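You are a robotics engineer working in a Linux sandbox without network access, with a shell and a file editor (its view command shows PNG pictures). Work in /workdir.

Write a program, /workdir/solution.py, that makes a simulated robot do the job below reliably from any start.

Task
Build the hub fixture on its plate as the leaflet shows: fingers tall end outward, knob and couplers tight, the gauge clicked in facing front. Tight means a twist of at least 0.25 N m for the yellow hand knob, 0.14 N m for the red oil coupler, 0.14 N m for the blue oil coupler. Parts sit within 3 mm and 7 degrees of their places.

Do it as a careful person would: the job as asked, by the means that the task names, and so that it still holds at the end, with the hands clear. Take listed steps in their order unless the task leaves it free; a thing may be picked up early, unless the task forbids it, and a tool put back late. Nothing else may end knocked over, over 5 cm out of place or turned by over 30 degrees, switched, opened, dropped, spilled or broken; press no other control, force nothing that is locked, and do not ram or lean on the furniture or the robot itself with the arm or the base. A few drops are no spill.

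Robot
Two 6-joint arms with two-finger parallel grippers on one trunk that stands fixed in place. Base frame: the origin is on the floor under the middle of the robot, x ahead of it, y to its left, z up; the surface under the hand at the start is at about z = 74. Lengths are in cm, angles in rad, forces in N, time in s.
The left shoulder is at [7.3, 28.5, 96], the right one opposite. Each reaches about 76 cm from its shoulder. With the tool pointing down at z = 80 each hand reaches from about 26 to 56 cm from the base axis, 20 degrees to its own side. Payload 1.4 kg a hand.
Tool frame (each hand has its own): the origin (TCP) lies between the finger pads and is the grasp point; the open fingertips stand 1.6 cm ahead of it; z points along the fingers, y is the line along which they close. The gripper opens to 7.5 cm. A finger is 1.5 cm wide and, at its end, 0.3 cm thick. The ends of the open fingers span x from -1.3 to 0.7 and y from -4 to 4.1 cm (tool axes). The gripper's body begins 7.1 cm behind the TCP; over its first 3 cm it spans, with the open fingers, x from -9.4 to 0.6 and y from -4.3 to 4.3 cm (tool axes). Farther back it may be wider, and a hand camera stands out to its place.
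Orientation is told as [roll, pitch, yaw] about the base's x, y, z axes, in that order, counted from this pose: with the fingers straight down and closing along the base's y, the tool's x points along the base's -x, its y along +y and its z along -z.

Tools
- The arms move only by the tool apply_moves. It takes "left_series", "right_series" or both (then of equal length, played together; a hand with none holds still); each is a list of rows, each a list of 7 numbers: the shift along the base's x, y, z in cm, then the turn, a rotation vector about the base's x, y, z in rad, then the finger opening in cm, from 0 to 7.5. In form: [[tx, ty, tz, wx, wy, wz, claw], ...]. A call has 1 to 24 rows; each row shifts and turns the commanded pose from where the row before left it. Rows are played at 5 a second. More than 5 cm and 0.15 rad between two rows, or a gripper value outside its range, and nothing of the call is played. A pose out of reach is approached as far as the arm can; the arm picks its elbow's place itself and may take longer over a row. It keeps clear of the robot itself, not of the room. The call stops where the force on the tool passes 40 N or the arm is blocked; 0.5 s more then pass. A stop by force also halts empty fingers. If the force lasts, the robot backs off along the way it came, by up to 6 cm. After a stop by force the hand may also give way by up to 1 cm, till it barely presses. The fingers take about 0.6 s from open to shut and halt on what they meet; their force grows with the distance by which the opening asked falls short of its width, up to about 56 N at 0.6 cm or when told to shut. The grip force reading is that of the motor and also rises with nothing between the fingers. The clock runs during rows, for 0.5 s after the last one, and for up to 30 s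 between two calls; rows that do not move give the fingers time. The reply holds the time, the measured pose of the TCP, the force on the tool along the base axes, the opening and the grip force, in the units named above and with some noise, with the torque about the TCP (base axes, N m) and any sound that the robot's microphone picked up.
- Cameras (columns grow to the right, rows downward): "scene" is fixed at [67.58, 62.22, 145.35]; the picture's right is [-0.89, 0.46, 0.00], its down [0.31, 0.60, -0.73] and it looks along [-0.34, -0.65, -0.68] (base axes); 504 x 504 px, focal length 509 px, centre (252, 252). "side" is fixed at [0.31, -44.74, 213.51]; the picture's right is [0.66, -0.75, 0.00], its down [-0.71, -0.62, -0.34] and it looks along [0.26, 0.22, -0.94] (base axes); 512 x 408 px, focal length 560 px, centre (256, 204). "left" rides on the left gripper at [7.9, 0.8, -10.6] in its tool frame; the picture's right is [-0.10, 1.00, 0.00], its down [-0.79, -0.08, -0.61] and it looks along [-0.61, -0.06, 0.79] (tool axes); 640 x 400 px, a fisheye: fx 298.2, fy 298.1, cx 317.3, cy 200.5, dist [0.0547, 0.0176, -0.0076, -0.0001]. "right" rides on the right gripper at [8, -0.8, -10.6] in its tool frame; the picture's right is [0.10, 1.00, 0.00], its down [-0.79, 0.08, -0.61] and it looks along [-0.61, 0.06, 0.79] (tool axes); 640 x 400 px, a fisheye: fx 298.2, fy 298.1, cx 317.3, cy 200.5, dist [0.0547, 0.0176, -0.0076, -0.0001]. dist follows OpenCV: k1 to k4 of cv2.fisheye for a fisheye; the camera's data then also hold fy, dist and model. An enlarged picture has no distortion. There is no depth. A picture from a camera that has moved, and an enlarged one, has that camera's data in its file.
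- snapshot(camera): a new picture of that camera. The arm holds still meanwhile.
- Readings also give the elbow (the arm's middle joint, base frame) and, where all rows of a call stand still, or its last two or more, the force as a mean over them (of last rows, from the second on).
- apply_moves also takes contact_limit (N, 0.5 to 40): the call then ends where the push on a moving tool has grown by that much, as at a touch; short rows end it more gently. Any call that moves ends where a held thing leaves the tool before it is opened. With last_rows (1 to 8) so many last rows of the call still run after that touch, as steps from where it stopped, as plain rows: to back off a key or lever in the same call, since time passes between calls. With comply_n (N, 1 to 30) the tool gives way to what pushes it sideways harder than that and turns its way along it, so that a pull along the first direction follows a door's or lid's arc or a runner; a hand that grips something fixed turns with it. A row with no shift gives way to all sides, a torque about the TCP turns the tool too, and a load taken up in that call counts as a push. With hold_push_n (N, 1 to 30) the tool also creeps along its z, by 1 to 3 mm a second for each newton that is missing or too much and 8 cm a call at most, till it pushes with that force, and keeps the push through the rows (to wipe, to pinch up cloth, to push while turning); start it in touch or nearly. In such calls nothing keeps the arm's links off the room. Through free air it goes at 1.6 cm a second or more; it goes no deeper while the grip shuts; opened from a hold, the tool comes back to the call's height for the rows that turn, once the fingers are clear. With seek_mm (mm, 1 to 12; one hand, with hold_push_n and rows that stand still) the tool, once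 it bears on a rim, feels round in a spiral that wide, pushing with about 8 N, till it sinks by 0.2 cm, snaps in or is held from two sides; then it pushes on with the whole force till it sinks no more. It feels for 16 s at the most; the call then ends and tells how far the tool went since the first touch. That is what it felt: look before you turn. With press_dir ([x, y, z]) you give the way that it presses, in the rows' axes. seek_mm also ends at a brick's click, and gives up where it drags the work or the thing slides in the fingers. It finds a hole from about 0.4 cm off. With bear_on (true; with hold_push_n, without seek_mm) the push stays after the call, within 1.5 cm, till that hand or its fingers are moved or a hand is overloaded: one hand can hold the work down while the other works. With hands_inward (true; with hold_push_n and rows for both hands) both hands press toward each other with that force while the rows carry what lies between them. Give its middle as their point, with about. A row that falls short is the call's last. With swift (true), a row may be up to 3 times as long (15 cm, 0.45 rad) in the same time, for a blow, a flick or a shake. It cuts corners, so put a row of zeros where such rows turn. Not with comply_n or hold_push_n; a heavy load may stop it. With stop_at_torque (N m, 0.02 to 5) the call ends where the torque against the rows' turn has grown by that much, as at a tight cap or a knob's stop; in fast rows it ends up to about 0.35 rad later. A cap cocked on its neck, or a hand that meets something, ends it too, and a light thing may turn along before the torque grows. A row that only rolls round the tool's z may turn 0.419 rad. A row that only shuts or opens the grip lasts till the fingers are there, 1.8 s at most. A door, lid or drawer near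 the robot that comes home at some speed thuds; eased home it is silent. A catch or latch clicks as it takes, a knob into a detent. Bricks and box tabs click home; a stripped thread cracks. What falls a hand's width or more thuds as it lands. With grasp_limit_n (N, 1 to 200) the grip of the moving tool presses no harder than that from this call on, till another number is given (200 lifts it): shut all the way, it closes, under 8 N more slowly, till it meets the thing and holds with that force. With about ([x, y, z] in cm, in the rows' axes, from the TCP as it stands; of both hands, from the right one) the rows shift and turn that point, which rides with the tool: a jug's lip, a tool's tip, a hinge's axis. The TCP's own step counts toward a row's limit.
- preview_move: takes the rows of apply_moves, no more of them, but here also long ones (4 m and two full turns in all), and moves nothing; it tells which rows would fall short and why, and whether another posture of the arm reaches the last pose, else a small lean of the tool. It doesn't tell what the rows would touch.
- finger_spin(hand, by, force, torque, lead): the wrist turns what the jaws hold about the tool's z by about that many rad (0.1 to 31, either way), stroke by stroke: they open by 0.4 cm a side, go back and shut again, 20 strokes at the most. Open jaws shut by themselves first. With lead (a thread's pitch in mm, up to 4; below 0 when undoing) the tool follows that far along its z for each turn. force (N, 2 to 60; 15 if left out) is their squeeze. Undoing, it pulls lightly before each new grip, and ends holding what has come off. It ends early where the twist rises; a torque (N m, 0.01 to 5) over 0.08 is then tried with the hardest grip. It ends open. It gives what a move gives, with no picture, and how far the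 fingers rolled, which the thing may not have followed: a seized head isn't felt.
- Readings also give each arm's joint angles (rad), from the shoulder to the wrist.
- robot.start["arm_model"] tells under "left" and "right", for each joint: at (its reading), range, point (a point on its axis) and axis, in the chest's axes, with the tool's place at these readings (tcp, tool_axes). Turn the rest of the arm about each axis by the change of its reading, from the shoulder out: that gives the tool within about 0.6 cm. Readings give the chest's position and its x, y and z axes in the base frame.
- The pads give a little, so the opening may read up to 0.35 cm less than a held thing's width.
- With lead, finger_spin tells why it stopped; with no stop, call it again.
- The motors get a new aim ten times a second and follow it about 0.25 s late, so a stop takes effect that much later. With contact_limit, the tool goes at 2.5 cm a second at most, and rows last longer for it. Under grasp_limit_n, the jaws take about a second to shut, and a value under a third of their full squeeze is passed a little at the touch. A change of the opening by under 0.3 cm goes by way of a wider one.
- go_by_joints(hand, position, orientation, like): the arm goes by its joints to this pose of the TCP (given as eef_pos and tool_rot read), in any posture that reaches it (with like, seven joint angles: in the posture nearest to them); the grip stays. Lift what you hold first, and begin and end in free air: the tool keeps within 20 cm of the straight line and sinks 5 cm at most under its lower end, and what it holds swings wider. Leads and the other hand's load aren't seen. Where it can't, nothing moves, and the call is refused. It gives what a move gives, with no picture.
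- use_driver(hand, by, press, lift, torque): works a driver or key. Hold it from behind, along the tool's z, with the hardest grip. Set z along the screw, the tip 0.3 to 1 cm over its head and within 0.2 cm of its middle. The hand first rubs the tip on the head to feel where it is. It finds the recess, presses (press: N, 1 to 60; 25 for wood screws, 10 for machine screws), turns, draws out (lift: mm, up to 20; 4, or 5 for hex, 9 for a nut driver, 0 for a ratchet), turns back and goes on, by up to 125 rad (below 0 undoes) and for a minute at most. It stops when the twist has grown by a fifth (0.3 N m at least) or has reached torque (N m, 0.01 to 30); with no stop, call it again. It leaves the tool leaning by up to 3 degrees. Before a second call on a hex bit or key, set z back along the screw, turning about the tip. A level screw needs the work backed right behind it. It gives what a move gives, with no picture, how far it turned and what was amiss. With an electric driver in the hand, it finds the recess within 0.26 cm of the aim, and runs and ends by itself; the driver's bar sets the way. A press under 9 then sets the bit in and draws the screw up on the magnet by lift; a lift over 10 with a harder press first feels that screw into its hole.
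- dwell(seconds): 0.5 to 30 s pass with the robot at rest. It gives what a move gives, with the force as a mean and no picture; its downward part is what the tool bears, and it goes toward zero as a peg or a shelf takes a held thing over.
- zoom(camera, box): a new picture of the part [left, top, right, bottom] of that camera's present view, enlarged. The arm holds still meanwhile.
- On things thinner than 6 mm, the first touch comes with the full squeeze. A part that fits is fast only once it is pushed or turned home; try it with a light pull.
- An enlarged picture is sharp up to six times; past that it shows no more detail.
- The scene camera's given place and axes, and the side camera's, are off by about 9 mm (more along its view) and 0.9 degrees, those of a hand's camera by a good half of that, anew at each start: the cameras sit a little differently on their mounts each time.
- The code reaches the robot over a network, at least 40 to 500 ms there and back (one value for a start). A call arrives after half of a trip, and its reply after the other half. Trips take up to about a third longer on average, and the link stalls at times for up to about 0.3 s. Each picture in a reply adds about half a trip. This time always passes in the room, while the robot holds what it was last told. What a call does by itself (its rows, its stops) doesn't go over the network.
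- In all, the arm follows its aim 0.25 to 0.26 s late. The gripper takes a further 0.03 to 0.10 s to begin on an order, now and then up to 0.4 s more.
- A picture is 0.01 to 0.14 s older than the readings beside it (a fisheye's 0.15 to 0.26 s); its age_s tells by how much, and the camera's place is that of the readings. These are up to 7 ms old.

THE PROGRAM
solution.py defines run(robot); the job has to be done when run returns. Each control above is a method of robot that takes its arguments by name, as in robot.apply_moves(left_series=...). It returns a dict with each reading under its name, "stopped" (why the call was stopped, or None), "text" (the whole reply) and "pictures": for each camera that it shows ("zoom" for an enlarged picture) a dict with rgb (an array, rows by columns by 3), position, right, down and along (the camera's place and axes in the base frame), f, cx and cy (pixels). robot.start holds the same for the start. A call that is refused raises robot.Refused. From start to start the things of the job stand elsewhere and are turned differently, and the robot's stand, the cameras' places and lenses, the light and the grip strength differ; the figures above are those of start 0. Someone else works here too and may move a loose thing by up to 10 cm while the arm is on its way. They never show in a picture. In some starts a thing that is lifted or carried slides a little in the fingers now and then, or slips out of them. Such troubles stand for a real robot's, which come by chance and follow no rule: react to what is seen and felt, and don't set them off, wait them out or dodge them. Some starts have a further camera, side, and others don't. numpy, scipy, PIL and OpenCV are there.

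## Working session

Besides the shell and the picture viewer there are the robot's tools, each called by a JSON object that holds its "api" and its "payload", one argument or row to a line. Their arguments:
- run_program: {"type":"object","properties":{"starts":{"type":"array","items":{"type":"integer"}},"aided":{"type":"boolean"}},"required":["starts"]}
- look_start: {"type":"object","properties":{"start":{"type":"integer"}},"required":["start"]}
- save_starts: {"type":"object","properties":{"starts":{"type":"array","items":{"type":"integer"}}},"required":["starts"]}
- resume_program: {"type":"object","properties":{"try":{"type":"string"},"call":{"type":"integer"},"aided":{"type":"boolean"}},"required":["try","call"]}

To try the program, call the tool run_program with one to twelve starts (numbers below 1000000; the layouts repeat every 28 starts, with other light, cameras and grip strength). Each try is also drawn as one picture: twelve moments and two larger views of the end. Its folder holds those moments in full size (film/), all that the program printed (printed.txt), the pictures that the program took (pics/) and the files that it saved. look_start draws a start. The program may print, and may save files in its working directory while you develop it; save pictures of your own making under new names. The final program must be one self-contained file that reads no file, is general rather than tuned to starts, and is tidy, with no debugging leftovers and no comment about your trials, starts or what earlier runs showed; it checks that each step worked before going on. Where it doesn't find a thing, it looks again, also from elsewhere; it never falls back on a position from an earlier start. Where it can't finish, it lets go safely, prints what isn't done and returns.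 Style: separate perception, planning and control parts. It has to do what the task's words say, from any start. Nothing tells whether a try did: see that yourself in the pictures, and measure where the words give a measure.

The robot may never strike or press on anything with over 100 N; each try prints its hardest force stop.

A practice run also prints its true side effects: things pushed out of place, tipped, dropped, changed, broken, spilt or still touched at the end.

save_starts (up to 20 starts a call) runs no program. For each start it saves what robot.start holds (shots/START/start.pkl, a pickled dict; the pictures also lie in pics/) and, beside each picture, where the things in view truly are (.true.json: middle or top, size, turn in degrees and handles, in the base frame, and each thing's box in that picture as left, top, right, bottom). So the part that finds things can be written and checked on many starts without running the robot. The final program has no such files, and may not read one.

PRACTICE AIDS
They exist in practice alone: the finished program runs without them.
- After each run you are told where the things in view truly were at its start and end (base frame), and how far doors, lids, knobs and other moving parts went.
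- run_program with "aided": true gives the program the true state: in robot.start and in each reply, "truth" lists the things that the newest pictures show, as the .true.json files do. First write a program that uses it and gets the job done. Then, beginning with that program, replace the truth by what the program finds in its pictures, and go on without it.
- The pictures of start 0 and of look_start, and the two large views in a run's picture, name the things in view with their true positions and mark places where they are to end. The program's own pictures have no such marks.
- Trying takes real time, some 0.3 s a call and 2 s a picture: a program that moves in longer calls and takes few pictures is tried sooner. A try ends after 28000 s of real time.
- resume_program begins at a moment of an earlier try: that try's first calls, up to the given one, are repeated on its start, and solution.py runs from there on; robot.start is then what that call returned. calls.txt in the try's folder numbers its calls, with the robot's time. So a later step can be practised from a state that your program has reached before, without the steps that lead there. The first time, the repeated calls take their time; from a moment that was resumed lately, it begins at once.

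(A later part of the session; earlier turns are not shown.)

```bash
cd /workdir; cat src/h_grasps.py src/i_arm.py
```

```text
# =============================================================================
# Planning: how to hold a part on its way
# =============================================================================

PAD = np.array([(0.5, 0, 1.8), (0.1, 0, 1.8), (-1.3, 0, 0.84), (-3.05, 0, -1.13), (0.55, 0, -1.13)])
TILTS = np.array([-36, -28, -20, -10, 0, 8, 16, 24, 29, 34, 39, 44, 49, 55, 62]) * DEG
HOVER = 5.5
SHORT_END = (0, 0.72)
EARLY = 0.4

Grip = collections.namedtuple("Grip", "tool width cost")
Hold = collections.namedtuple("Hold", "arm grip site frame opening cost")
Move = collections.namedtuple("Move", "cost take leave")
NO_MOVE = Move(np.inf, None, None)


def by_cost(entry):
    return entry.cost


def pad_on(point, yaw, tilt):
    """The tool pose at which the lower end of the pads has the height of the point and lies around it."""
    frame = tool_pose((0, 0, 0), 0, tilt)
    x, _, z = carry(frame, PAD).T
    level = z.min() + 0.6
    crossings = [x[a] + (x[b] - x[a]) * (level - z[a]) / (z[b] - z[a])
                 for a, b in zip(range(5), (1, 2, 3, 4, 0)) if (z[a] < level) != (z[b] < level)]
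    return upright(*point, yaw) @ shifted(frame, (-np.mean(crossings), 0, -z.min()))


def grips(kind, frame):
    """The ways to take a part that rests in this pose, as tool poses in the part's own frame."""
    standing = frame[2, 2] > 0.9
    if abs(frame[2, 2]) < 0.9 and kind.period != FULL:
        sides = [(frame[:3, :3].T @ np.cross(UP, frame[:3, 2]) * sign, 0) for sign in (1, -1)]
    else:
        step = {ROUND: FULL, FULL: 90 * DEG, math.pi: 15 * DEG}.get(kind.period, kind.period)
        sides = [(about_z(angle)[:, 1], index % 2) for index, angle in enumerate(np.arange(0, kind.period or 1, step))]
    for closing, across in sides:
        way, lengthwise = frame[:3, :3] @ closing, kind is FINGER and across
        purchases = [SHORT_END] if lengthwise else kind.purchases
        for rank, (x, z) in enumerate(purchases if abs(way[2]) < 0.3 else ()):
            if standing:
                point = carry(frame, (x, 0, z))
            else:
                point = carry(frame, (x, 0, z + 0.2 if lengthwise else min(z + 0.7, kind.height - 0.6)))
                point[2] = max(point[2] - 1.0, carry(frame, kind.shape.corners)[:, 2].min() + 0.17)
            for tilt in TILTS:
                tool = pad_on(point, math.atan2(-way[0], way[1]), tilt)
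                yield Grip(inverse(frame) @ tool, kind.widths[across], 2.5 * lengthwise + 0.35 * rank)


def posture_cost(linkage, tool, least=0.04):
    """How ill a pose suits the arm; infinite if a joint comes nearer to its end than the least margin."""
    joints = linkage.joints(tool)
    margin = joint_margin(joints)
    if margin < least:
        return np.inf
    return 4 * max(0, 0.25 - margin) + 3 * max(0, 1.0 - joints[2]) + 0.15 * abs(joints[5]) + 0.3 * abs(joints[4] - 1.57)


class Site:
    """A place where a part is taken or left, with the poses that will do there and what each costs.

    A finger may be taken a little askew. Light parts may be let go early, to slide the last bit into their seats.
    """

    def __init__(self, scene, kind, frame, part=None, seat=False):
        self.scene, self.kind, self.frame, self.part = scene, kind, frame, part
        self.rise, self.care = (max(4, RIMS[kind][0] + 2.5), 1.0) if seat else (HOVER, 0.3)
        self.skip = [part] + [other for other in scene.loose(kind) if np.linalg.norm((other.frame - frame)[:3, 3]) < 2]
        self.screwed = seat and kind in TIGHT
        spins = np.arange(0, FULL, 15 * DEG if self.screwed else kind.period or 15 * DEG) if abs(frame[2, 2]) > 0.9 else [0]
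        self.variants = [(frame @ upright(0, 0, 0, spin), 0.0) for spin in spins]
        if seat and not self.screwed and kind not in (BODY, GAUGE):
            self.variants += [(shifted(variant, EARLY * UP), 0.7) for variant, _ in self.variants]
        if kind is FINGER and seat:
            self.variants += [(frame @ pose(EARLY * UP, about_x(roll * DEG)), 0.45 * abs(roll))
                              for roll in (-3, 3, -6, 6, -9, 9)]
        elif kind is FINGER and part and frame[2, 2] > 0.9:
            self.variants = [(frame @ pose(0.01 * abs(roll) * UP, about_z(yaw * DEG) @ about_x(roll * DEG)),
                              0.07 * abs(yaw) + 0.2 * abs(roll))
                             for yaw, roll in itertools.product((0, -10, 10, -20, 20), (0, -6, 6))]

    def hold(self, arm, grip, limit=np.inf):
        """The best way for this arm to stand here with this grip, if there is one that costs less than the limit."""
        ranked, best = [], None
        failures = sum(np.abs(failed - grip.tool).max() < 0.3 for failed in (self.part.failed if self.part else ()))
        for frame, cost in self.variants:
            tool = frame @ grip.tool
            tilt = math.acos(min(1.0, -tool[2, 2]))
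            cost += grip.cost + 0.8 * failures + self.care * (0.8 * tilt + 3 * max(0, tilt - 0.6))
            if tilt < 1.16 and cost < limit:
                ranked.append((cost + posture_cost(arm.linkage, tool), frame, tool))
        for cost, frame, tool in sorted(ranked, key=lambda entry: entry[0]):
            if cost >= limit:
                break
            cost += 0.3 * posture_cost(arm.linkage, shifted(tool, self.rise * UP), 0.0)
            cost += self.turning_cost(arm.linkage, tool, grip.width) if self.screwed else 0
            for spare in (1.8, 1.1, 0.6) if self.part else (0.7,):
                opening = min(OPEN, grip.width + spare)
                room = self.room(arm.linkage, tool, opening) if cost < limit else -1
                if room > 0 and not self.part:
                    room = posture_room(self.scene, arm.linkage, arm.linkage.joints(tool), grip.width, skip=self.skip,
                                        enough=room)
                total = cost + 4 * (0.25 - room) + bool(self.part) * 0.7 * (1.8 - spare)
                if room > -0.03 and total < limit:
                    best, limit = Hold(arm, grip, self, frame, opening, total), total
                if room >= 0.25:
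                    break
        return best

    def turning_cost(self, linkage, tool, width):
        """How ill it suits the arm to swing to and fro about the part's axis."""
        cost = 0
        for angle in (-30 * DEG, 30 * DEG):
            swung = turned(tool, about_z(angle), self.frame[:3, 3])
            cost += 0.4 * posture_cost(linkage, swung)
            if cost < np.inf and posture_room(self.scene, linkage, linkage.joints(swung), width + 1.7,
                                              skip=self.skip, enough=0.1) < 0:
                return np.inf
        return cost

    def holds(self, arms, frame):
        """The holds here, the best first, for the grips of a part that was taken from a rest like this frame."""
        holds = (self.hold(arm, grip) for arm, grip in itertools.product(arms, grips(self.kind, frame)))
        return sorted((hold for hold in holds if hold), key=by_cost)

    def room(self, linkage, tool, opening):
        """The room that the hand has on its way straight down to this pose."""
        room = 0.25
        for height in (0, 1.2, 2.5, 4, 6, 8, 10, 12):
            if height <= self.rise and room > -0.03:
                room = posture_room(self.scene, linkage, linkage.joints(shifted(tool, height * UP)), opening,
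                                    skip=self.skip, enough=room)
        return room


def best_pair(holds, site, limit=np.inf):
    """The cheapest move that joins one of the holds with the same grip at another site."""
    best = NO_MOVE
    for hold in holds:
        other = site.hold(hold.arm, hold.grip, limit - hold.cost)
        if other:
            limit = hold.cost + other.cost
            best = Move(limit, hold, other) if hold.site.part else Move(limit, other, hold)
    return best


def free_spots(scene, part):
    """Places on the table, well away from everything, where the part could stand for a while."""
    grid = np.stack(np.meshgrid(np.arange(-20, 12, 2.0), np.arange(-56, 46, 2.0)), axis=-1).reshape(-1, 2)
    spots = carry(scene.plate, np.c_[grid, np.full(len(grid), -PLATE_THICKNESS)])
    room = np.full(len(spots), 9.0)
    for thing in scene.things([part]):
        room = np.minimum(room, np.linalg.norm(np.maximum(0, np.maximum(thing.low - spots, spots - thing.high))[:, :2],
                                               axis=1))
    room -= part.kind.radius
    usable = (room > 1.3) & scene.on_table(spots, part.kind.radius + 2.5)
    return spots[usable], room[usable]


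def handy_spots(scene, part, arms, near, count):
    """A few free spots, apart from each other, that suit these arms and are not far from a point."""
    spots, room = free_spots(scene, part)
    unease = 0.6 * np.maximum(0, 4.5 - room) + 0.02 * np.linalg.norm(spots - near, axis=1)
    for arm in arms:
        unease += 0.1 * np.abs(np.linalg.norm((spots - arm.linkage.shoulder)[:, :2], axis=1) - 40)
    for _ in range(min(count, len(spots))):
        spot = spots[unease.argmin()]
        unease[np.linalg.norm(spots - spot, axis=1) < 5] += 2
        yield spot


def plan_relay(takes, leaves, limit):
    """A move to a spot on the table from which the part can go on well; its cost is that of both moves."""
    best, part = NO_MOVE, takes[0].site.part
    scene, kind = takes[0].site.scene, part.kind
    for first, second in itertools.product(*({hold.arm.side: hold.arm for hold in holds}.values()
                                             for holds in (takes, leaves))):
        fetch, bring = ([hold for hold in holds if hold.arm is arm][:5]
                        for holds, arm in ((takes, first), (leaves, second)))
        for spot in handy_spots(scene, part, (first, second), leaves[0].frame[:3, 3], 3):
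            for yaw in np.arange(0, kind.period if kind.period > 1 else 0.1, 30 * DEG):
                down, up = (Site(scene, kind, upright(*spot, yaw), part=taken) for taken in (None, part))
                down.variants, up.variants = [[entry for entry in down.variants if not entry[1]]] * 2
                move = best_pair(fetch, down, limit - bring[0].cost)
                cost = move.cost + best_pair(bring, up, limit - move.cost).cost if move.take else np.inf
                if cost < limit:
                    best, limit = move._replace(cost=cost), cost
    return best


def plan_move(arms, parts, target, relays=True):
    """The best move of one of the parts to the target, or to the table first if that serves better."""
    sources = [Site(target.scene, part.kind, part.frame, part=part) for part in parts]
    leaves, best = target.holds(arms, target.frame), NO_MOVE
    for source in sources:
        holds = leaves if source.frame[2, 2] > 0.9 else target.holds(arms, source.frame)
        best = min(best, best_pair(holds, source, best.cost), key=by_cost)
    if relays and leaves and best.cost > leaves[0].cost + 1.5:
        for source in sources:
            takes = source.holds(arms, source.frame)
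            if takes:
                best = min(best, plan_relay(takes, leaves, best.cost - 0.8), key=by_cost)
            if best.take and best.leave.site is not target and best.cost < leaves[0].cost + 2.5:
                break
    return best


# =============================================================================
# Control: one arm with its gripper and camera
# =============================================================================

RUN_UP = np.array([0.012, 0, 0, 0, 0.012, 0.012])
TIP = np.array([0.0, 0.0, 1.2])
FRICTION_LAG = np.array([0.005, 0.013, 0.007, 0.006, 0.006, 0.005])


class Trouble(Exception):
    """A step that cannot be done as planned."""


class Stopped(Trouble):
    """The robot has cut a call short."""


def told_tool(reply, side):
    rotation = Rotation.from_euler("xyz", reply[side + "_tool_rot"]).as_matrix() @ TOOL_DOWN
    return pose(reply[side + "_eef_pos"], rotation)


class Arm:
    """Moves an arm along joint paths, leading each joint by the lag that its friction causes."""

    def __init__(self, robot, side):
        self.robot, self.side = robot, side
        self.lens = View(robot.start["pictures"][side])
        self.linkage = Linkage(side, inverse(told_tool(robot.start, side)) @ self.lens.given)
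        self._read(robot.start)
        self.opening, self.table_hues = OPEN, table_hues(self.lens, np.float32((0.42, 0.04, 4.9)))
        self.point, self.lift, self.sag, self.sounds = TIP, 0.0, np.zeros(6), 0
        self.resume()

    def _read(self, reply):
        self.reply = reply
        self.joints = self.linkage.told_joints(told_tool(reply, self.side))
        self.gap = reply[self.side + "_finger_gap"]

    @property
    def tool(self):
        return self.linkage.tool(self.joints)

    @property
    def torque(self):
        """The torque on the tool about the upright, in N m."""
        return self.reply[self.side + "_wrist_torque"][2]

    def resume(self):
        """Go on from where the arm stands, as the robot does after it has cut a call short."""
        self.command, self.heading = self.joints.copy(), np.zeros(6)

    def _rows(self, start, end):
        """The fewest even steps between two joint commands that rows can take."""
        for count in itertools.count(1):
            aims = np.linspace(start, end, count + 1)
            tools = [self.linkage.told_pose(aim) for aim in aims]
            steps = np.array([np.r_[(after - before)[:3, 3], turn_vector(after[:3, :3] @ before[:3, :3].T)]
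                              for before, after in zip(tools, tools[1:])])
            if (np.linalg.norm(steps.reshape(-1, 2, 3), axis=2) < (4.9, 0.148)).all():
                return [step + [float(self.opening)] for step in steps.tolist()], list(aims[1:])

    def play(self, commands, **options):
        """Send joint commands as rows."""
        pieces = [self._rows(start, end) for start, end in zip([self.command] + list(commands), commands)]
        rows, aims = (sum(lists, []) for lists in zip(*pieces))
        for first in range(0, len(rows), 24):
            self._read(self.robot.apply_moves(**{self.side + "_series": rows[first:first + 24]}, **options))
            self.command = aims[min(first + 24, len(rows)) - 1]
            self.sounds += bool(self.reply.get("heard"))
            if self.reply["stopped"]:
                self.resume()
                raise Stopped(self.reply["stopped"])

    def follow(self, path, free=True, **options):
        """Go through the joint readings of the path; in free air the sag is learnt on the way."""
        if min(map(joint_margin, path)) < min(-0.03, joint_margin(self.joints) - 0.03):
            raise Trouble(f"a pose is out of the {self.side} arm's reach")
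        commands, last = [], self.joints
        for joints in path:
            self.heading = np.where(np.abs(joints - last) > 0.001, np.sign(joints - last), self.heading)
            lead = self.linkage.give(joints, self.point, self.lift * UP) if self.lift else 0
            commands.append(np.clip(joints + self.sag + lead + FRICTION_LAG * self.heading,
                                    JOINT_LOW - (0, 0, 0.1, 0, 0, 0), JOINT_HIGH))
            last = joints
        self.play(commands + commands[-1:], **options)
        if free and np.abs(last - self.joints).max() > 0.06:
            log("  resume", last - self.joints)  #D
            self.resume()
        elif free:
            self.sag += 0.6 * (last - self.joints)

    def glide(self, tool, step=2.0, **options):
        """Go to a pose of the tool in a straight line."""
        start = self.tool
        shift, swing = np.linalg.norm(twist_of(inverse(start) @ tool).reshape(2, 3), axis=1)
        count = max(1, math.ceil(max(shift / step, swing / 0.1)))
        self.follow([self.linkage.joints(blend(start, tool, (index + 1) / count)) for index in range(count)], **options)

    def descend(self, tool, high, low=0.0, step=0.45, free=True):
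        """Come straight down from high above a pose to low above it.

        The joints that stand still on the way down are first run up to their places from one side.
        """
        def above(height):
            return self.linkage.joints(shifted(tool, height * UP))

        lift = max(0.0, min(0.7, tool[2, 3] + high - self.tool[2, 3]))
        path = [self.linkage.joints(shifted(self.tool, lift * UP))]
        path += [above(high) - share * RUN_UP for share in (1, 0.5, 0)]
        path += [above(height) for height in np.linspace(high, low, 1 + math.ceil((high - low) / step))[1:]]
        self.follow(path, free=free)

    def rise(self, height):
        """Go straight up, as far as the arm's reach lets it."""
        path = [self.linkage.joints(shifted(self.tool, up * UP)) for up in np.linspace(0, height, 1 + math.ceil(height))[1:]]
        least = min(0.0, joint_margin(self.joints) - 0.02)
        path = list(itertools.takewhile(lambda joints: joint_margin(joints) > least, path))
        if path:
            self.follow(path)

    def grip(self, opening, force=200):
        self.opening = float(np.clip(opening, 0, OPEN))
        self.play([self.command] * 3, grasp_limit_n=force)

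    def look(self, point=None, width=10.0):
        """A picture of the hand's camera, enlarged to about this width around the point if one is given."""
        if point is None:
            picture = self.robot.snapshot(camera=self.side)["pictures"][self.side]
        else:
            whole = self.lens
            whole.frame = self.linkage.camera(self.joints)
            size = np.array([whole.width, whole.height])
            half = 0.5 * width * whole.focal[0] / np.linalg.norm(point - whole.frame[:3, 3])
            half = int(np.clip(half, 40, size.min() / 2))
            centre = np.clip(whole.project(point), half, size - half).astype(int)
            box = [*(centre - half).tolist(), *(centre + half).tolist()]
            picture = self.robot.zoom(camera=self.side, box=box)["pictures"]["zoom"]
        view = View(picture)
        self.table_hues = table_hues(view, self.table_hues)
        view.linkage, view.gap, view.table_hues = self.linkage, self.gap, self.table_hues
        view.joints = self.linkage.told_joints(view.given @ inverse(self.linkage.told_mount))
        view.locate()
        return view
```

```bash
cd /workdir; cat src/k_job.py src/l_handling.py
```

```text
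# =============================================================================
# The job
# =============================================================================

SURE = 0.56
BENCH_SPOTS = [(-2, 20), (12, 8), (10, 33), (-4, 40), (-18, 30), (-16, 8),
               (-16, -14), (-3, -25), (12, -17), (12, -38), (-3, -44), (-18, -38)]


class Workshop:
    """Both arms and the scene: moving about, looking and calibrating."""

    def __init__(self, robot):
        self.arms = [Arm(robot, "right"), Arm(robot, "left")]
        self.scene, self.sightings, self.views, self.busy = Scene(), [], [], None

    def travel(self, arm, goal, load=None, skip=()):
        """Take an arm through free air, with the other one out of the way."""
        if self.busy not in (None, arm):
            self.park(self.busy)
        self.busy = arm
        for _ in range(3):
            gap = max(arm.gap, arm.opening)
            arm.follow(plan_route(self.scene, arm.linkage, arm.joints, goal, gap, load, skip))
            if np.abs(arm.joints - goal).max() < 0.06:
                return
        raise Trouble(f"the {arm.side} arm does not get where it should")

    def park(self, arm):
        self.busy = None
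        self.travel(arm, PARKED)
        self.busy = None

    def note_plate(self, view, fit):
        if fit.support > 0.55 and fit.count > 200:
            self.sightings.append(Sighting(view.linkage, view.joints, inverse(view.frame) @ fit.frame, fit.information))
            plate = self.scene.plate if "plate" in self.scene.fixed else upright(
                *fit.frame[:2, 3], TABLE_Z + PLATE_THICKNESS, yaw_of(fit.frame))
            self.scene.set_plate(calibrate([arm.linkage for arm in self.arms], self.sightings, plate, 2))
            return True
        return False

    def sight_plate(self, arm):
        view = arm.look()
        self.views.append(view)
        fit = Fit(None)
        if "plate" in self.scene.fixed:
            fit = fit_shape(view, PLATE, self.scene.plate, [1] * 3 + [0.03] * 3, (16, 8, 4, 3))
        if fit.support < 0.7:
            fit = max(fit, find_plate(view), key=lambda fit: fit.support * fit.count)
        view.forget()
        note(view, "plate", [(PLATE, fit.frame)], fit.support, fit.count)  #D
        return self.note_plate(view, fit)

    def first_sight(self, arm):
        """Look round from high above the table until the plate shows, and measure the camera's mount."""
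        linkage, seen = arm.linkage, False
        for attempt, (y, x) in enumerate(itertools.product((-8, -22, 8), (40, 33, 47))):
            if "plate" in self.scene.fixed:
                joints = plan_view(self.scene, linkage, carry(self.scene.plate, (0, -4, 0.5)), 36, 60 * DEG,
                                   0.2 * attempt * (-1) ** attempt)
            else:
                joints = linkage.joints(tool_pose((x, y, 99), 0.3 * linkage.mirror, 0.25))
            if joints is not None:
                self.travel(arm, joints)
                if not linkage.mount_information.any():
                    measure_mount(arm.look(carry(arm.tool, (0, 0, -0.5)), 14), arm.tool)
                seen = self.sight_plate(arm) or seen
                if seen and linkage.mount_information.any():
                    return
        raise Trouble(f"the {arm.side} camera does not find the plate")

    def set_up(self, arm):
        """Calibrate an arm by views of the plate from all round."""
        self.first_sight(arm)
        for distance, elevation, swing in ((32, 65, 0), (27, 75, 50), (30, 80, 105), (26, 50, 30), (25, 80, 0),
                                           (26, 50, -30), (27, 75, -50), (30, 80, -105)):
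            joints = plan_view(self.scene, arm.linkage, carry(self.scene.plate, (0, -4, 0.5)),
                               distance, elevation * DEG, swing * DEG)
            if joints is not None:
                self.travel(arm, joints)
                self.sight_plate(arm)

    def missing(self):
        return [kind for kind, count in COUNTS.items() if sum(part.kind is kind for part in self.scene.parts) < count]

    def scan(self, arm, reach=40):
        """Zoom in on whatever this camera shows that is not known yet, and take in the parts among it."""
        scene, view = self.scene, arm.look()
        for pixel, kinds in strange_patches(view, scene, self.missing(), reach):
            kinds = [kind for kind in kinds if kind in self.missing()]
            point = view.on_level(pixel, scene.level_at(view, pixel) + 1.5)
            if not kinds:
                continue
            close = arm.look(point, max(9, 3.6 * max(kind.radius for kind in kinds)))
            score, frame, kind = identify(close, scene, close.project(point), kinds)
            note(close, "scan", [(kind.shape, frame)] if kind else [], kind and kind.name, score)  #D
            if score > SURE:
                scene.admit(Thing(kind.shape, frame, kind))

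    def sweep(self, spots, swing=0.0, elevation=85 * DEG):
        """Look down at spots of the bench, given in the plate's axes, while parts are missing."""
        for x, y in spots:
            target = carry(self.scene.plate, (x, y, 0.5))
            for arm in sorted(self.arms, key=lambda arm: np.linalg.norm(target - arm.linkage.shoulder)
                              - 8 * (arm is self.busy)) if self.missing() else ():
                heading = math.atan2(*(target - arm.linkage.shoulder)[1::-1])
                joints = plan_view(self.scene, arm.linkage, target, 30, elevation, swing - heading,
                                   skip=self.scene.things([self.scene.fixed["beam"]]))
                if joints is not None:
                    self.travel(arm, joints)
                    self.scan(arm)
                    break

    def survey(self):
        right, left = self.arms
        scene = self.scene
        self.park(left)
        self.set_up(right)
        self.set_up(left)
        for view in self.views:
            view.locate()
        leaflet = find_leaflet(self.views, scene)
        if leaflet is not None:
            scene.fixed["leaflet"] = Thing(LEAFLET, leaflet)
        self.views = []
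        for kind in (RED_COUPLER, BLUE_COUPLER, GAUGE):
            seat = scene.fixed["rack"].frame @ pose((0, RACK_SEATS[kind.name], RACK_HEIGHT))
            scene.parts.append(Thing(kind.shape, seat, kind))
        self.search()

    def search(self, near=None):
        """Look for the parts that are missing: first round a point, then all over the bench, from side after side."""
        if near is not None:
            x, y = carry(inverse(self.scene.plate), near)[:2]
            self.sweep([(x, y), (x - 7, y + 9), (x + 7, y + 9), (x + 7, y - 9), (x - 7, y - 9)])
        for swing, elevation in ((0, 85), (50, 70), (-50, 70)):
            self.sweep(BENCH_SPOTS, swing * DEG, elevation * DEG)
        log("missing", [kind.name for kind in self.missing()])  #D


class Load:
    """A part in a hand: its pose in the tool frame as last seen, and as it was taken."""

    def __init__(self, part, hold, held):
        self.part, self.kind, self.arm, self.grip, self.width = part, part.kind, hold.arm, hold.grip, hold.grip.width
        self.origin, self.held, self.taken = part.frame, held, held

    @property
    def frame(self):
        return self.arm.tool @ self.held

    def tool_for(self, frame, height=0.0):
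        return shifted(frame, height * UP) @ inverse(self.held)

    def height_over(self, frame):
        return self.frame[2, 3] - frame[2, 3]

    @property
    def gripped(self):
        return -0.45 < self.arm.gap - self.width < 0.2


class Handler(Workshop):
    """Taking parts up and putting them down."""

    def __init__(self, robot):
        super().__init__(robot)
        self.load, self.last_seen = None, None

    def forget(self, part):
        self.last_seen = part.middle
        self.scene.parts.remove(part)

    def refind(self, arm, part):
        """Look closely at a loose part and take over where it is now; one that is gone is forgotten."""
        kind = part.kind
        view = arm.look(part.middle, max(7, 2.8 * kind.radius))
        paint = unexplained(view, self.scene, kind.colour, [part])
        score, frame = match_part(view, self.scene, kind, [part.frame], 1.3, paint, [part])
        if score < 0.78:
            other = identify(view, self.scene, view.project(part.middle), [kind], [part])[:2]
            log("  other", score, other[0], lean_of(other[1]) / DEG if other[0] else 0)  #D
            score, frame = other if other[0] > score + 0.04 else (score, frame)
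        note(view, "refind", [(kind.shape, frame)], score)  #D
        log("refind", kind.name, score, twist_of(inverse(part.frame) @ frame))  #D
        if score < SURE - 0.06:
            self.forget(part)
            raise Trouble(f"the {kind.name} is not where it was")
        part.move(frame)

    def take(self, hold):
        """Pick a part up. Gives False, with the hand still empty, if the part's place calls for a new plan."""
        arm, part, kind, planned = hold.arm, hold.site.part, hold.site.kind, hold.site.frame
        squared = inverse(planned) @ hold.frame
        arm.opening = hold.opening
        self.travel(arm, arm.linkage.joints(shifted(hold.frame @ hold.grip.tool, hold.site.rise * UP)))
        self.refind(arm, part)
        tool = part.frame @ squared @ hold.grip.tool
        shift, swing = np.linalg.norm(twist_of(inverse(planned) @ part.frame).reshape(2, 3), axis=1)
        if (shift > 1.0 or swing > 0.15 or joint_margin(arm.linkage.joints(tool)) < 0.02
                or hold.site.room(arm.linkage, tool, hold.opening) < -0.08):
            return False
        clear = max(1.0, part.high[2] + 0.5 - carry(tool, PAD)[:, 2].min())
        arm.glide(shifted(tool, clear * UP))
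        for high in (clear, 1.0, 1.0):
            arm.descend(tool, high, step=0.6)
            miss = carry(inverse(tool), carry(arm.tool, TIP)) - TIP
            log("  at grasp", miss, turn_vector(arm.tool[:3, :3] @ tool[:3, :3].T) / DEG)  #D
            if np.abs(miss).max() > 0.6 or np.abs(miss).max() < 0.2:
                break
        if np.abs(miss).max() > 0.35:
            raise Trouble(f"the fingers do not get round the {kind.name}")
        arm.grip(0, kind.force)
        log("gripped", kind.name, arm.gap, arm.reply[arm.side + "_finger_force"])  #D
        held = inverse(arm.tool) @ part.frame @ squared
        held[1, 3] = inverse(hold.grip.tool)[1, 3]
        load = Load(part, hold, held)
        if not load.gripped:
            arm.grip(hold.opening, kind.force)
            raise Trouble(f"the {kind.name} is not between the pads")
        self.load, arm.point, arm.lift = load, carry(held, kind.middle), kind.weight
        arm.glide(shifted(arm.tool, hold.site.rise * UP), 1.5)
        self.sight_load()
        return True

    def sight_load(self, view=None):
        """See how the load sits in the hand."""
        load = self.load
        view = view or load.arm.look(carry(load.frame, load.kind.middle), max(6, 2.8 * load.kind.radius))
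        tool = view.linkage.tool(view.joints)
        fit = fit_held(view, load.kind, load.taken, self.scene.screens(view, carry(tool, TIP), [load.part]))
        note(view, "held", [(load.kind.shape, fit.frame)], fit.support, fit.count)  #D
        log("held", fit.support, fit.count, (fit.frame - tool @ load.taken)[:3, 3], turn_vector((inverse(tool) @ fit.frame)[:3, :3] @ load.taken[:3, :3].T) / DEG, load.arm.gap)  #D
        if fit.support > 0.45:
            load.held = inverse(tool) @ fit.frame
            if np.linalg.norm((load.held - load.taken)[:3, 3]) > 0.15:
                load.taken = load.held
        load.part.move(tool @ load.held)
        if not load.gripped or fit.support < 0.3:
            raise Trouble(f"the {load.kind.name} is not in the hand as it should be")

    def bring(self, frame, height):
        """Carry the load to this height above a pose."""
        load, linkage = self.load, self.load.arm.linkage
        if (min(joint_margin(linkage.joints(load.tool_for(frame, rise))) for rise in (0, height)) < 0
                or posture_room(self.scene, linkage, linkage.joints(load.tool_for(frame)), load.width,
                                skip=[load.part], enough=0) < -0.3):
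            raise Trouble(f"the {load.kind.name} cannot be put there as it is held")
        self.travel(load.arm, linkage.joints(load.tool_for(frame, height + 1.2)),
                    carry(load.held, load.kind.skin), [load.part])
        load.arm.descend(load.tool_for(frame, height), 1.2)
        load.part.move(load.frame)

    def release(self, opening, rise):
        """Stop pushing, let go and rise clear."""
        load, arm = self.load, self.load.arm
        arm.lift = 0.0
        arm.follow([arm.joints], free=False)
        load.part.move(load.frame)
        arm.grip(opening, load.kind.force)
        self.load = None
        arm.rise(rise)

    def set_down(self, frame, opening):
        """Let the load rest in this pose on the table."""
        load = self.load
        self.bring(frame, 1.5)
        self.sight_load()
        load.arm.descend(load.tool_for(frame), 1.5, -0.5, free=False)
        log("set down", (load.frame - frame)[:3, 3], load.arm.reply[load.arm.side + "_ft_force"])  #D
        rests = shifted(frame, (load.frame - frame)[:3, 3] * (1, 1, 0))
        self.release(opening, HOVER)
        load.part.move(rests)

    def put_aside(self):
        """Put the load on a free spot of the table, upright if that can be done, else as it hangs in the hand."""
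        load, arm = self.load, self.load.arm
        grip = load.grip._replace(tool=inverse(load.held))
        for rotation in (np.eye(3), load.origin[:3, :3], load.frame[:3, :3]):
            lift = -(load.kind.shape.corners @ rotation.T)[:, 2].min() * UP
            for spot in handy_spots(self.scene, load.part, [arm], load.frame[:3, 3], 4):
                for yaw in np.array([0, 45, -45, 90, -90, 135, -135, 180]) * DEG:
                    site = Site(self.scene, load.kind, pose(spot + lift, about_z(yaw) @ rotation))
                    site.skip.append(load.part)
                    hold = site.hold(arm, grip, 4)
                    if hold:
                        return self.set_down(hold.frame, hold.opening + 0.5)
        raise Trouble(f"there is no place to put the {load.kind.name} down")

    def abandon(self):
        """Give up a load that is gone or hangs in an unknown way: let go of what is left low over the table."""
        load, arm = self.load, self.load.arm
        self.load, arm.lift = None, 0.0
        load.part.move(load.frame)
        self.forget(load.part)
        if arm.gap > 0.4:
            for spot in handy_spots(self.scene, load.part, [arm], arm.tool[:3, 3], 1):
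                heading = math.atan2(*(spot - arm.linkage.shoulder)[1::-1])
                low = pad_on(spot + 0.6 * load.kind.height * UP, heading, 15 * DEG)
                self.last_seen = spot
                self.travel(arm, arm.linkage.joints(shifted(low, HOVER * UP)))
                arm.glide(low, 1.0, free=False)
        arm.grip(min(OPEN, load.width + 1.0))

    def recover(self):
        """After trouble: get the hand clear, put down what it still holds, and look for what has gone astray."""
        load = self.load
        if load:
            try:
                load.arm.lift = load.kind.weight
                load.arm.grip(0, load.kind.force)
                if load.gripped:
                    load.arm.rise(self.clearance(load))
                    self.sight_load()
                    self.put_aside()
            except Trouble as trouble:
                log("!! while putting aside:", trouble)  #D
            if self.load:
                self.abandon()
        if self.busy:
            self.busy.rise(max(2.0, TABLE_Z + 14 - self.busy.tool[2, 3]))
        near, self.last_seen = self.last_seen, None
        if near is not None:
            self.search(near)

    def clearance(self, load):
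        """How far the load must rise to come free of the fixture."""
        on_stud = np.linalg.norm((load.frame - self.scene.plate)[:2, 3]) < 1.5
        return max(2.5, on_stud * (STUD_HEIGHT + 1.5 - load.height_over(self.scene.plate)))
```

```bash
cd /workdir; cat src/m_screwing.py src/n_run.py; cat dev/lib.py dev/sum.py dev/L.sh dev/at.py dev/ed.py
```

```text
class Wrench:
    """Turns a part in the hand about its upright axis, stroke by stroke."""

    STEP = 7.5 * DEG

    def __init__(self, scene, load, seat):
        self.load, self.arm, self.seat, self.tool = load, load.arm, seat, load.tool_for(seat)
        self.opening, self.needed = min(OPEN, load.width + 1.7), TIGHT[load.kind]
        self.height, self.angle, self.idle = load.height_over(seat), 0.0, [0.06]
        back, forth = (self._reach(scene, sign) for sign in (1, -1))
        steps = min(20, back + forth)
        steps -= steps % 6 if load.kind.period and steps >= 6 else 0
        self.last = -self.STEP * round(steps * forth / max(1, back + forth))
        self.first = self.last + self.STEP * steps
        log("span", self.first / DEG, self.last / DEG)  #D

    def _joints(self, angle, height):
        return self.arm.linkage.joints(shifted(turned(self.tool, about_z(angle), self.seat[:3, 3]), height * UP))

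    def _reach(self, scene, sign):
        """For how many steps the open hand can swing this way."""
        for steps, height in itertools.product(range(1, 21), (self.height, -0.2)):
            joints = self._joints(sign * steps * self.STEP, height)
            if joint_margin(joints) < 0.06 or posture_room(scene, self.arm.linkage, joints, self.opening,
                                                           skip=[self.load.part], enough=0.1) < 0:
                return steps - 1
        return 20

    def swing(self, angle, push=0.0, free=False, **options):
        angles = np.linspace(self.angle, angle, 1 + max(1, round(abs(angle - self.angle) / self.STEP)))[1:]
        try:
            self.arm.follow([self._joints(each, self.height - push) for each in angles], free=free, **options)
        finally:
            self.angle = yaw_of(self.arm.tool @ inverse(self.tool))

    def catch(self):
        """Start the thread and try it with a light pull; gives whether it holds."""
        self.swing(min(self.first, self.last + 75 * DEG), 0.6)
        self.swing(self.last, 0.7)
        self.height = min(self.height, self.load.height_over(self.seat))
        self.swing(self.last, -1.4)
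        risen = self.load.height_over(self.seat) - self.height
        log("catch", self.height, risen, self.arm.reply[self.arm.side + "_ft_force"])  #D
        self.swing(self.last if risen < 0.65 else 0.0, 0 if risen < 0.65 else -1.4)
        return risen < 0.65

    def regrip(self):
        self.arm.lift = 0.0
        self.arm.grip(self.opening)
        self.swing(self.first, free=True)
        self.arm.grip(0)
        if not self.load.gripped:
            raise Trouble(f"the pads do not find the {self.load.kind.name}")

    @property
    def twist(self):
        """The torque that the part bears, less what the joints' friction adds to the reading."""
        return self.arm.torque - np.median(self.idle)

    def stroke(self):
        """Turn as far as the hand can; gives whether the part has begun to resist."""
        start, resists = self.angle, False
        try:
            self.swing(self.last, 0.3, stop_at_torque=self.needed + 0.1)
            resists = self.twist > self.needed
            self.idle += [] if resists else [self.arm.torque]
        except Stopped:
            resists = True
        self.height = max(0.0, self.height - PITCH * (start - self.angle) / FULL)
        log("stroke", self.angle / DEG, self.height, (self.load.frame - self.seat)[:3, 3], self.arm.torque, self.arm.gap)  #D
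        return resists

    def tighten(self):
        """Go on in small steps until the twist is well over what is needed or the pads slip; gives the twist."""
        twists = []
        if self.angle < self.last + 20 * DEG:
            self.regrip()
        for aim in np.arange(self.angle - 4 * DEG, self.last, -4 * DEG)[:10]:
            self.swing(aim)
            twists.append(self.twist)
            if len(twists) > 1 and min(twists[-2:]) > 1.4 * self.needed + 0.08:
                break
            if len(twists) > 3 and max(twists[-2:]) < 0.6 * self.needed:
                break
        log("tighten", np.array(twists), np.median(self.idle))  #D
        return max(map(min, twists, twists[1:]), default=0.0)

    def run_home(self):
        """Screw the part down and tighten it; gives the twist that it has borne."""
        for _ in range(math.ceil(FULL * (self.height / PITCH + 4) / max(self.first - self.last, self.STEP))):
            self.regrip()
            twist = self.tighten() if self.stroke() else 0.0
            if twist > 1.25 * self.needed + 0.04:
                return twist
        raise Trouble(f"the {self.load.kind.name} does not come tight")


class Fitter(Handler):
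    """Putting parts into their seats and seeing that they sit."""

    def sight_fixture(self, view, point):
        """The small motion that takes the fixture, near a point, to where this picture shows it."""
        frame = pose(point)
        shape, others = self.scene.assembly(frame)
        fit = fit_shape(view, shape, frame, [0.2, 0.2, 0.15, 0.004, 0.004, 0.005], reaches_for(view, point, 0.6), others)
        note(view, "base", [(shape, fit.frame)], fit.support, fit.count, others=others)  #D
        log("base", fit.support, fit.count, twist_of(inverse(frame) @ fit.frame))  #D
        return fit.frame @ inverse(frame) if fit.support > 0.4 else np.eye(4)

    def line_up(self, hold):
        """Bring the load over its seat; gives the seat as the camera sees it from there."""
        load, rim = self.load, RIMS[self.load.kind][0]
        self.bring(hold.frame, rim + 1.3)
        view = load.arm.look(carry(hold.frame, (0, 0, rim + 1.0)), max(13, 3.5 * load.kind.radius))
        self.sight_load(view)
        seat = pose(hold.site.frame[:3, 3], hold.frame[:3, :3])
        return self.sight_fixture(view, carry(seat, (0, 0, rim))) @ seat

    def stir(self, seat, height, radius, spin):
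        """Rub the load round on what it rests on, aiming at this height above the seat."""
        load, shares = self.load, np.linspace(0, 1, 17)[1:]
        frames = [seat @ upright(size * radius * math.cos(angle), size * radius * math.sin(angle), 0,
                                 size * spin * math.sin(1.5 * angle))
                  for size, angle in zip(np.minimum(1, 1.3 * np.sin(math.pi * shares)), 2 * FULL * shares)]
        load.arm.follow([load.arm.linkage.joints(load.tool_for(frame, height)) for frame in frames], free=False)

    def enter(self, seat, rim, attempts):
        """Come down on a rim this high above the seat, farther out with each attempt; gives whether the load passes."""
        load, arm, bias = self.load, self.load.arm, np.zeros(3)
        if load.height_over(seat) > rim + 2:
            arm.glide(load.tool_for(seat, rim + 0.7), 0.8, free=False)
        for attempt in attempts:
            angle, radius = 2.4 * attempt, 0.07 * math.sqrt(max(0, attempt - 1))
            aim = np.array([radius * math.cos(angle), radius * math.sin(angle), 0])
            arm.descend(load.tool_for(shifted(seat, aim + bias)), rim + 0.7, rim - 0.8, free=False)
            miss = (load.frame - seat)[:3, 3]
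            log("  dab", rim, aim[:2], miss - rim * UP, twist_of(inverse(seat) @ load.frame)[3:] / DEG, arm.reply[arm.side + "_ft_force"])  #D
            if miss[2] > rim + 0.6:
                return False
            if miss[2] > rim - 0.42:
                bias -= 0.6 * (miss - aim) * (1, 1, 0)
                self.stir(shifted(seat, aim + bias), rim - 0.8, 0.25, 2.5 * DEG * (load.kind.period > 1))
                log("  stir", rim, aim[:2], (load.frame - seat)[:3, 3] - rim * UP, twist_of(inverse(seat) @ load.frame)[3:] / DEG, arm.reply[arm.side + "_ft_force"])  #D
            if load.height_over(seat) < rim - 0.42:
                return True
        return False

    def bottom_out(self, seat):
        """Push the load down lightly, wiggling it if it sticks; gives whether it has reached the seat."""
        load = self.load
        load.arm.glide(load.tool_for(seat, -0.7), 0.4, free=False)
        for depth in (1.0, 1.6):
            if load.height_over(seat) > 0.3:
                self.stir(seat, -depth, 0.2, 1.5 * DEG)
        log("after", twist_of(inverse(seat) @ load.frame), load.arm.reply[load.arm.side + "_ft_force"])  #D
        return load.height_over(seat) < 0.45

    def click_in(self, seat):
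        """Press the load home until it is heard to latch, and try it with a light pull."""
        load, arm = self.load, self.load.arm
        for push in (7, 14, 22):
            arm.lift = -push
            arm.glide(load.tool_for(seat), free=False)
            if arm.sounds:
                break
        home = load.height_over(seat)
        for arm.lift in (0.0, load.kind.weight + 4):
            arm.glide(load.tool_for(seat), free=False)
        log("click", push, arm.sounds, home, load.height_over(seat), arm.reply[arm.side + "_ft_force"])  #D
        arm.lift = load.kind.weight
        return load.height_over(seat) < home + 0.03 * push + 0.5

    def insert(self, hold):
        """Lower the load into its seat and let go of it."""
        load = self.load
        for round_ in range(3):
            seat, load.arm.sounds = self.line_up(hold), 0
            if (all(self.enter(seat, rim, range(4 * round_, 4 * round_ + 4)) for rim in RIMS[load.kind])
                    and self.bottom_out(seat) and (load.kind is not GAUGE or self.click_in(seat))):
                return self.release(hold.opening, hold.site.rise)
            load.arm.rise(self.clearance(load))
        raise Trouble(f"the {load.kind.name} does not go in")

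    def screw_in(self, hold):
        """Start the load on its thread, screw it down and tighten it."""
        load, arm = self.load, self.load.arm
        for round_ in range(5):
            seat = self.line_up(hold)
            self.enter(seat, RIMS[load.kind][0], range(2 * round_, 2 * round_ + 2))
            arm.glide(load.tool_for(seat), 0.4, free=False)
            wrench = Wrench(self.scene, load, seat)
            if wrench.catch():
                self.load = None
                load.part.move(hold.site.frame)
                twist = wrench.run_home()
                print(f"{load.kind.name} tightened to {twist:.2f} N m")
                arm.grip(wrench.opening)
                return arm.rise(hold.site.rise)
            arm.rise(self.clearance(load))
        raise Trouble(f"the thread of the {load.kind.name} does not catch")

    def seen_at(self, arm, part):
        """How a part that should be in its seat appears from where the arm stands: its support and its offset."""
        kind, others = part.kind, self.scene.outlines([part, self.scene.fixed["beam"]])
        view = arm.look(part.middle, max(12, 3 * kind.radius))
        seat = self.sight_fixture(view, part.middle) @ part.frame
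        spin = 0.3 if kind is KNOB else 0.02
        fit = fit_shape(view, kind.shape, seat, level_stiffness(seat, 0.04, 0.3, 0.02, spin),
                        reaches_for(view, part.middle, 0.6), others)
        note(view, "seated", [(kind.shape, fit.frame)], fit.support, fit.count, others=others)  #D
        log("seated", kind.name, fit.support, fit.count, twist_of(inverse(seat) @ fit.frame))  #D
        return fit.support * (fit.count > 20), inverse(seat) @ fit.frame

    def check(self, arm, part):
        """Make sure that a part sits in its seat, from other sides too if in doubt; else it is loose or lost again."""
        best = (0.0, None)
        for swing in (None, 0, 60 * DEG, -60 * DEG):
            if swing is not None:
                joints = plan_view(self.scene, arm.linkage, carry(part.frame, (0, 0, part.kind.height)), 20, 60 * DEG,
                                   swing, skip=[part])
                if joints is None:
                    continue
                self.travel(arm, joints)
            support, offset = self.seen_at(arm, part)
            if support > 0.5 and np.linalg.norm(offset[:3, 3]) < 0.28 and lean_of(offset) < 4 * DEG:
                part.fitted = True
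                return
            best = max(best, (support, offset), key=lambda entry: entry[0])
        if best[0] > 0.55:
            part.move(part.frame @ best[1])
        else:
            self.forget(part)
        raise Trouble(f"the {part.kind.name} does not sit in its place")


class Builder(Fitter):
    """Goes through the leaflet's steps in their order."""

    def plan(self, kind):
        """The next move for a part of this kind, and the seat that it is meant for."""
        for seat in self.scene.open_seats(kind):
            target = Site(self.scene, kind, seat, seat=True)
            move = plan_move(self.arms, self.scene.loose(kind), target)
            if move.take:
                return move, target
        for part in self.scene.loose(kind):
            self.forget(part)
        raise Trouble(f"no way is found to bring a {kind.name} to its place")

    def advance(self, kind):
        """Bring one part of this kind to its seat, or to a spot from where that can be done."""
        if not self.scene.loose(kind):
            self.search()
            if not self.scene.loose(kind):
                raise Trouble(f"no {kind.name} is to be found")
        move, target = self.plan(kind)
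        arm, part = move.take.arm, move.take.site.part
        log("== plan", kind.name, move.cost, arm.side, move.take.opening, "tilt", math.acos(min(1, -(move.leave.frame @ move.leave.grip.tool)[2, 2])) / DEG, move.take.grip.cost, "up", (move.leave.frame - move.leave.site.frame)[2, 3], "roll", lean_of(move.leave.frame) / DEG, "direct" if move.leave.site is target else "relay", part.frame[:3, 3], lean_of(part.frame) / DEG)  #D
        try:
            if not self.take(move.take):
                return
            if move.leave.site is not target:
                return self.set_down(move.leave.frame, move.leave.opening)
            (self.screw_in if kind in TIGHT else self.insert)(move.leave)
            part.move(target.frame)
            self.check(arm, part)
        except Trouble:
            part.failed.append(move.take.grip.tool)
            raise

    def step(self, kind):
        """Fit all parts of a kind, getting over troubles as long as they are not too many."""
        troubled = False
        for _ in range(10 + 4 * COUNTS[kind]):
            try:
                if troubled:
                    self.recover()
                troubled = False
                if not self.scene.open_seats(kind):
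                    return
                checkpoint(self)  #D
                self.advance(kind)
            except Trouble as trouble:
                print(f"{kind.name}: {trouble}")
                log("!!", trouble)  #D
                troubled = True
        if self.scene.open_seats(kind):
            raise Trouble(f"giving up on the {kind.name}")

    def build(self):
        self.survey()
        for kind in SEATS:
            self.step(kind)

    def withdraw(self):
        """Leave nothing in the hands and take both arms away from the work."""
        if self.load:
            self.last_seen = None
            self.recover()
        for arm in sorted(self.arms, key=lambda arm: arm is not self.busy):
            self.park(arm)

    def undone(self):
        if "plate" not in self.scene.fixed:
            return [kind.name for kind in SEATS]
        return [f"{len(self.scene.open_seats(kind))} x {kind.name}" for kind in SEATS if self.scene.open_seats(kind)]


def run(robot):
    Spy.robot, robot = robot, Spy()  #D
    builder = Builder(robot)
    for stage in (builder.build, builder.withdraw):
        try:
            stage()
        except (Trouble, robot.Refused) as trouble:
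            print(trouble)
    undone = builder.undone()
    print("not done: " + ", ".join(undone) if undone else "the fixture is built")
import glob,os,sys,pickle,json,time
exec(''.join(open(f).read() for f in sorted(glob.glob('/workdir/src/*.py'))+['/workdir/dev/hooks.py']))
def load_pic(path):
    p=json.load(open(path+'.json'));p['rgb']=cv2.imread(path+'.png')[...,::-1];return p
def overlay(view,items,scale=1,others=(),img=None):
    im=cv2.resize(view.rgb[...,::-1],None,fx=scale,fy=scale,interpolation=cv2.INTER_CUBIC) if img is None else img
    for k,(shape,frame) in enumerate(items):
        _,px,_,_=seen_edges(view,shape,inverse(view.frame)@frame,others)
        for p in (px+0.5)*scale-0.5: cv2.circle(im,(int(round(p[0]*16)),int(round(p[1]*16))),12,[(0,255,0),(0,0,255),(255,0,255),(0,255,255)][k%4],-1,cv2.LINE_AA,4)
    return im
def tile(ims,out,cols=3,size=None):
    if size: ims=[cv2.resize(a,None,fx=size/max(a.shape[:2]),fy=size/max(a.shape[:2]),interpolation=cv2.INTER_AREA) for a in ims]
    h=max(a.shape[0] for a in ims);w=max(a.shape[1] for a in ims)
    ims=[cv2.copyMakeBorder(a,0,h-a.shape[0],0,w-a.shape[1],0) for a in ims]
    while len(ims)%cols: ims.append(np.zeros_like(ims[0]))
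    cv2.imwrite(out,np.vstack([np.hstack(ims[k:k+cols]) for k in range(0,len(ims),cols)]))
def label(im,t): cv2.putText(im,str(t),(4,16),0,0.5,(0,255,255),1);return im
def load_log(path):
    d=pickle.load(open(path,'rb'));Ls={}
    for k,x in d['links'].items(): L=Linkage.__new__(Linkage);L.__dict__.update(x);Ls[k]=L
    V=[]
    for t,x in d['views']:
        x.pop('tone',None);v=View.__new__(View);v.__dict__.update(x);v.linkage=Ls[v.side];v.locate();v.tag=t;v.forget();V.append(v)
    d['V']=V;d['L']=Ls;return d
def last_state(run):
    return restore(max(glob.glob(f'/workdir/runs/{run}/state_*.pkl'),key=lambda p:int(p.split('_')[-1][:-4])))
def pic_view(run,num,w,side=None):
    f=glob.glob(f'/workdir/runs/{run}/pics/{num:03d}_*.png')[0][:-4];p=load_pic(f);v=View(p)
    arms=[a for a in w.arms if side in (None,a.side)]
    if f.split('_')[-1] in ('left','right'): arms=[a for a in w.arms if a.side==f.split('_')[-1]]
    a=max(arms,key=lambda a:-np.abs(a.linkage.told_pose(a.linkage.told_joints(v.given@inverse(a.linkage.told_mount)))@a.linkage.told_mount-v.given).max()+0.01*joint_margin(a.linkage.told_joints(v.given@inverse(a.linkage.told_mount))))
    v.linkage=a.linkage;v.joints=a.linkage.told_joints(v.given@inverse(a.linkage.told_mount));v.table_hues=table_hues(v,a.table_hues);v.locate();return v

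def raw_view(run,num,b=None):
    d=pickle.load(open(glob.glob(f'/workdir/runs/{run}*')[0]+f'/n/{num:03d}.pkl','rb'));v=View.__new__(View);v.__dict__.update(d);v.rgb=cv2.imdecode(d['jpg'],1);v.forget()
    b=b or state_before(run,d['call']);v.linkage=b.arms[0 if d['side']>0 else 1].linkage;v.linkage.adopt(d['errors']);v.locate();v.b=b;return v
def state_before(run,call):
    fs=sorted(glob.glob(glob.glob(f'/workdir/runs/{run}*')[0]+'/state_*.pkl'),key=lambda p:int(p.split('_')[-1][:-4]))
    return restore(([f for f in fs if int(f.split('_')[-1][:-4])<call] or fs[:1])[-1])
# sum.py prefix: short digest of the logs of the runs with that prefix
import sys,glob,re,os
for run in sorted(glob.glob('/workdir/runs/'+sys.argv[1]+'*')):
    if not os.path.exists(run+'/log.txt'): continue
    L=open(run+'/log.txt').read().split('\n');out=[];seen=[]
    for l in L:
        c=l.split(']')[0][1:];r=l[len(c)+3:]
        if r.startswith('== plan'):
            m=re.match(r'== plan (\D+) ([\d.]+) (\w)\w+ .* tilt ([\d.]+) ([\d.]+) up (\S+) roll (\S+) (direct|relay).*\] (\S+)',r)
            out.append(f" |{c} {m[1][:3]}{m[3].upper()}{float(m[4]):.0f}{'X' if float(m[5])>2 else 'h'*round(float(m[5])/.35)}{'^' if float(m[6])>.1 else ''}{'~%.0f'%float(m[7]) if float(m[7])>1 else ''}{'_' if float(m[9])>30 else ''}{'>' if m[8]=='relay' else ''}:")
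        elif r.startswith('  dab'): out.append('d')
        elif r.startswith('  stir'): out.append('s')
        elif r.startswith('catch'): out.append('c')
        elif r.startswith('tighten'): out.append('T')
        elif r.startswith('seated'): out.append('v')
        elif r.startswith('!!'):
            t=re.sub(r'the |finger |stopped in row|\(.*?\)|;.*','',r[3:])[:28]
            if out and out[-1].endswith(t+'>'): out[-1]=out[-1].replace(' <',' <+',1)
            else: out.append(f' <{c} {t}>')
        elif r.startswith('  heard'): out.append(f' ({r[9:30]})')
        elif r.startswith('missing') and '[]' not in r and r not in seen: seen.append(r);out.append(f' <{c} {r}>')
    print(os.path.basename(run),re.sub(r'(ds){2,}',lambda m:f'ds*{len(m[0])//2}',''.join(out)))
L () 
{ 
    awk -v a=$2 -v b=$3 '{c=substr($1,2)+0} c>=a && c<=b' runs/037_start$1/log.txt | grep -v checkpoint | cut -c1-${4:-160} | sed 's/  */ /g; s/the commanded.*//';
    echo ---
}
# at.py cols size run:call[:tag] ... : tile the annotated pictures taken at these calls
import sys,glob,cv2,pickle,numpy as np
cols,size=int(sys.argv[1]),int(sys.argv[2]);ims=[];run=None
for a in sys.argv[3:]:
    p=a.split(':')
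    if p[0]:
        run=glob.glob('/workdir/runs/'+p[0].replace('/','_start')+'*')[0]
        idx=[(pickle.load(open(f[:f.rindex('/')+4]+'.pkl','rb'))['call'],f) for f in sorted(glob.glob(run+'/n/*.jpg'))]
    for c in p[1].split(','):
        lo,hi=(c.split('-')*2)[:2]
        ims+=[cv2.imread(f) for k,f in idx if int(lo)<=k<=int(hi) and (len(p)<3 or p[2] in f.split('/')[-1])]
ims=[cv2.resize(a,None,fx=size/max(a.shape[:2]),fy=size/max(a.shape[:2]),interpolation=cv2.INTER_AREA) for a in ims[:30]]
h=max(a.shape[0] for a in ims);w=max(a.shape[1] for a in ims);ims=[cv2.copyMakeBorder(a,0,h-a.shape[0],0,w-a.shape[1],0) for a in ims]
while len(ims)%cols: ims.append(np.zeros_like(ims[0]))
cv2.imwrite('/workdir/w/a.png',np.vstack([np.hstack(ims[k:k+cols]) for k in range(0,len(ims),cols)]))
def sub(f,a,b,n=1):
    import glob
    f=glob.glob('/workdir/src/'+f+'_*.py')[0] if len(f)==1 else f
    s=open(f).read();assert s.count(a)>=1,(f,a);assert n==0 or s.count(a)==1,('many',f,a);open(f,'w').write(s.replace(a,b))
def cut(f,a,b,new):
    import glob
    f=glob.glob('/workdir/src/'+f+'_*.py')[0] if len(f)==1 else f
    s=open(f).read();assert s.count(a)==1,(f,a,s.count(a));i=s.index(a);j=s.index(b,i+len(a)) if b else len(s);open(f,'w').write(s[:i]+new+s[j:])
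```

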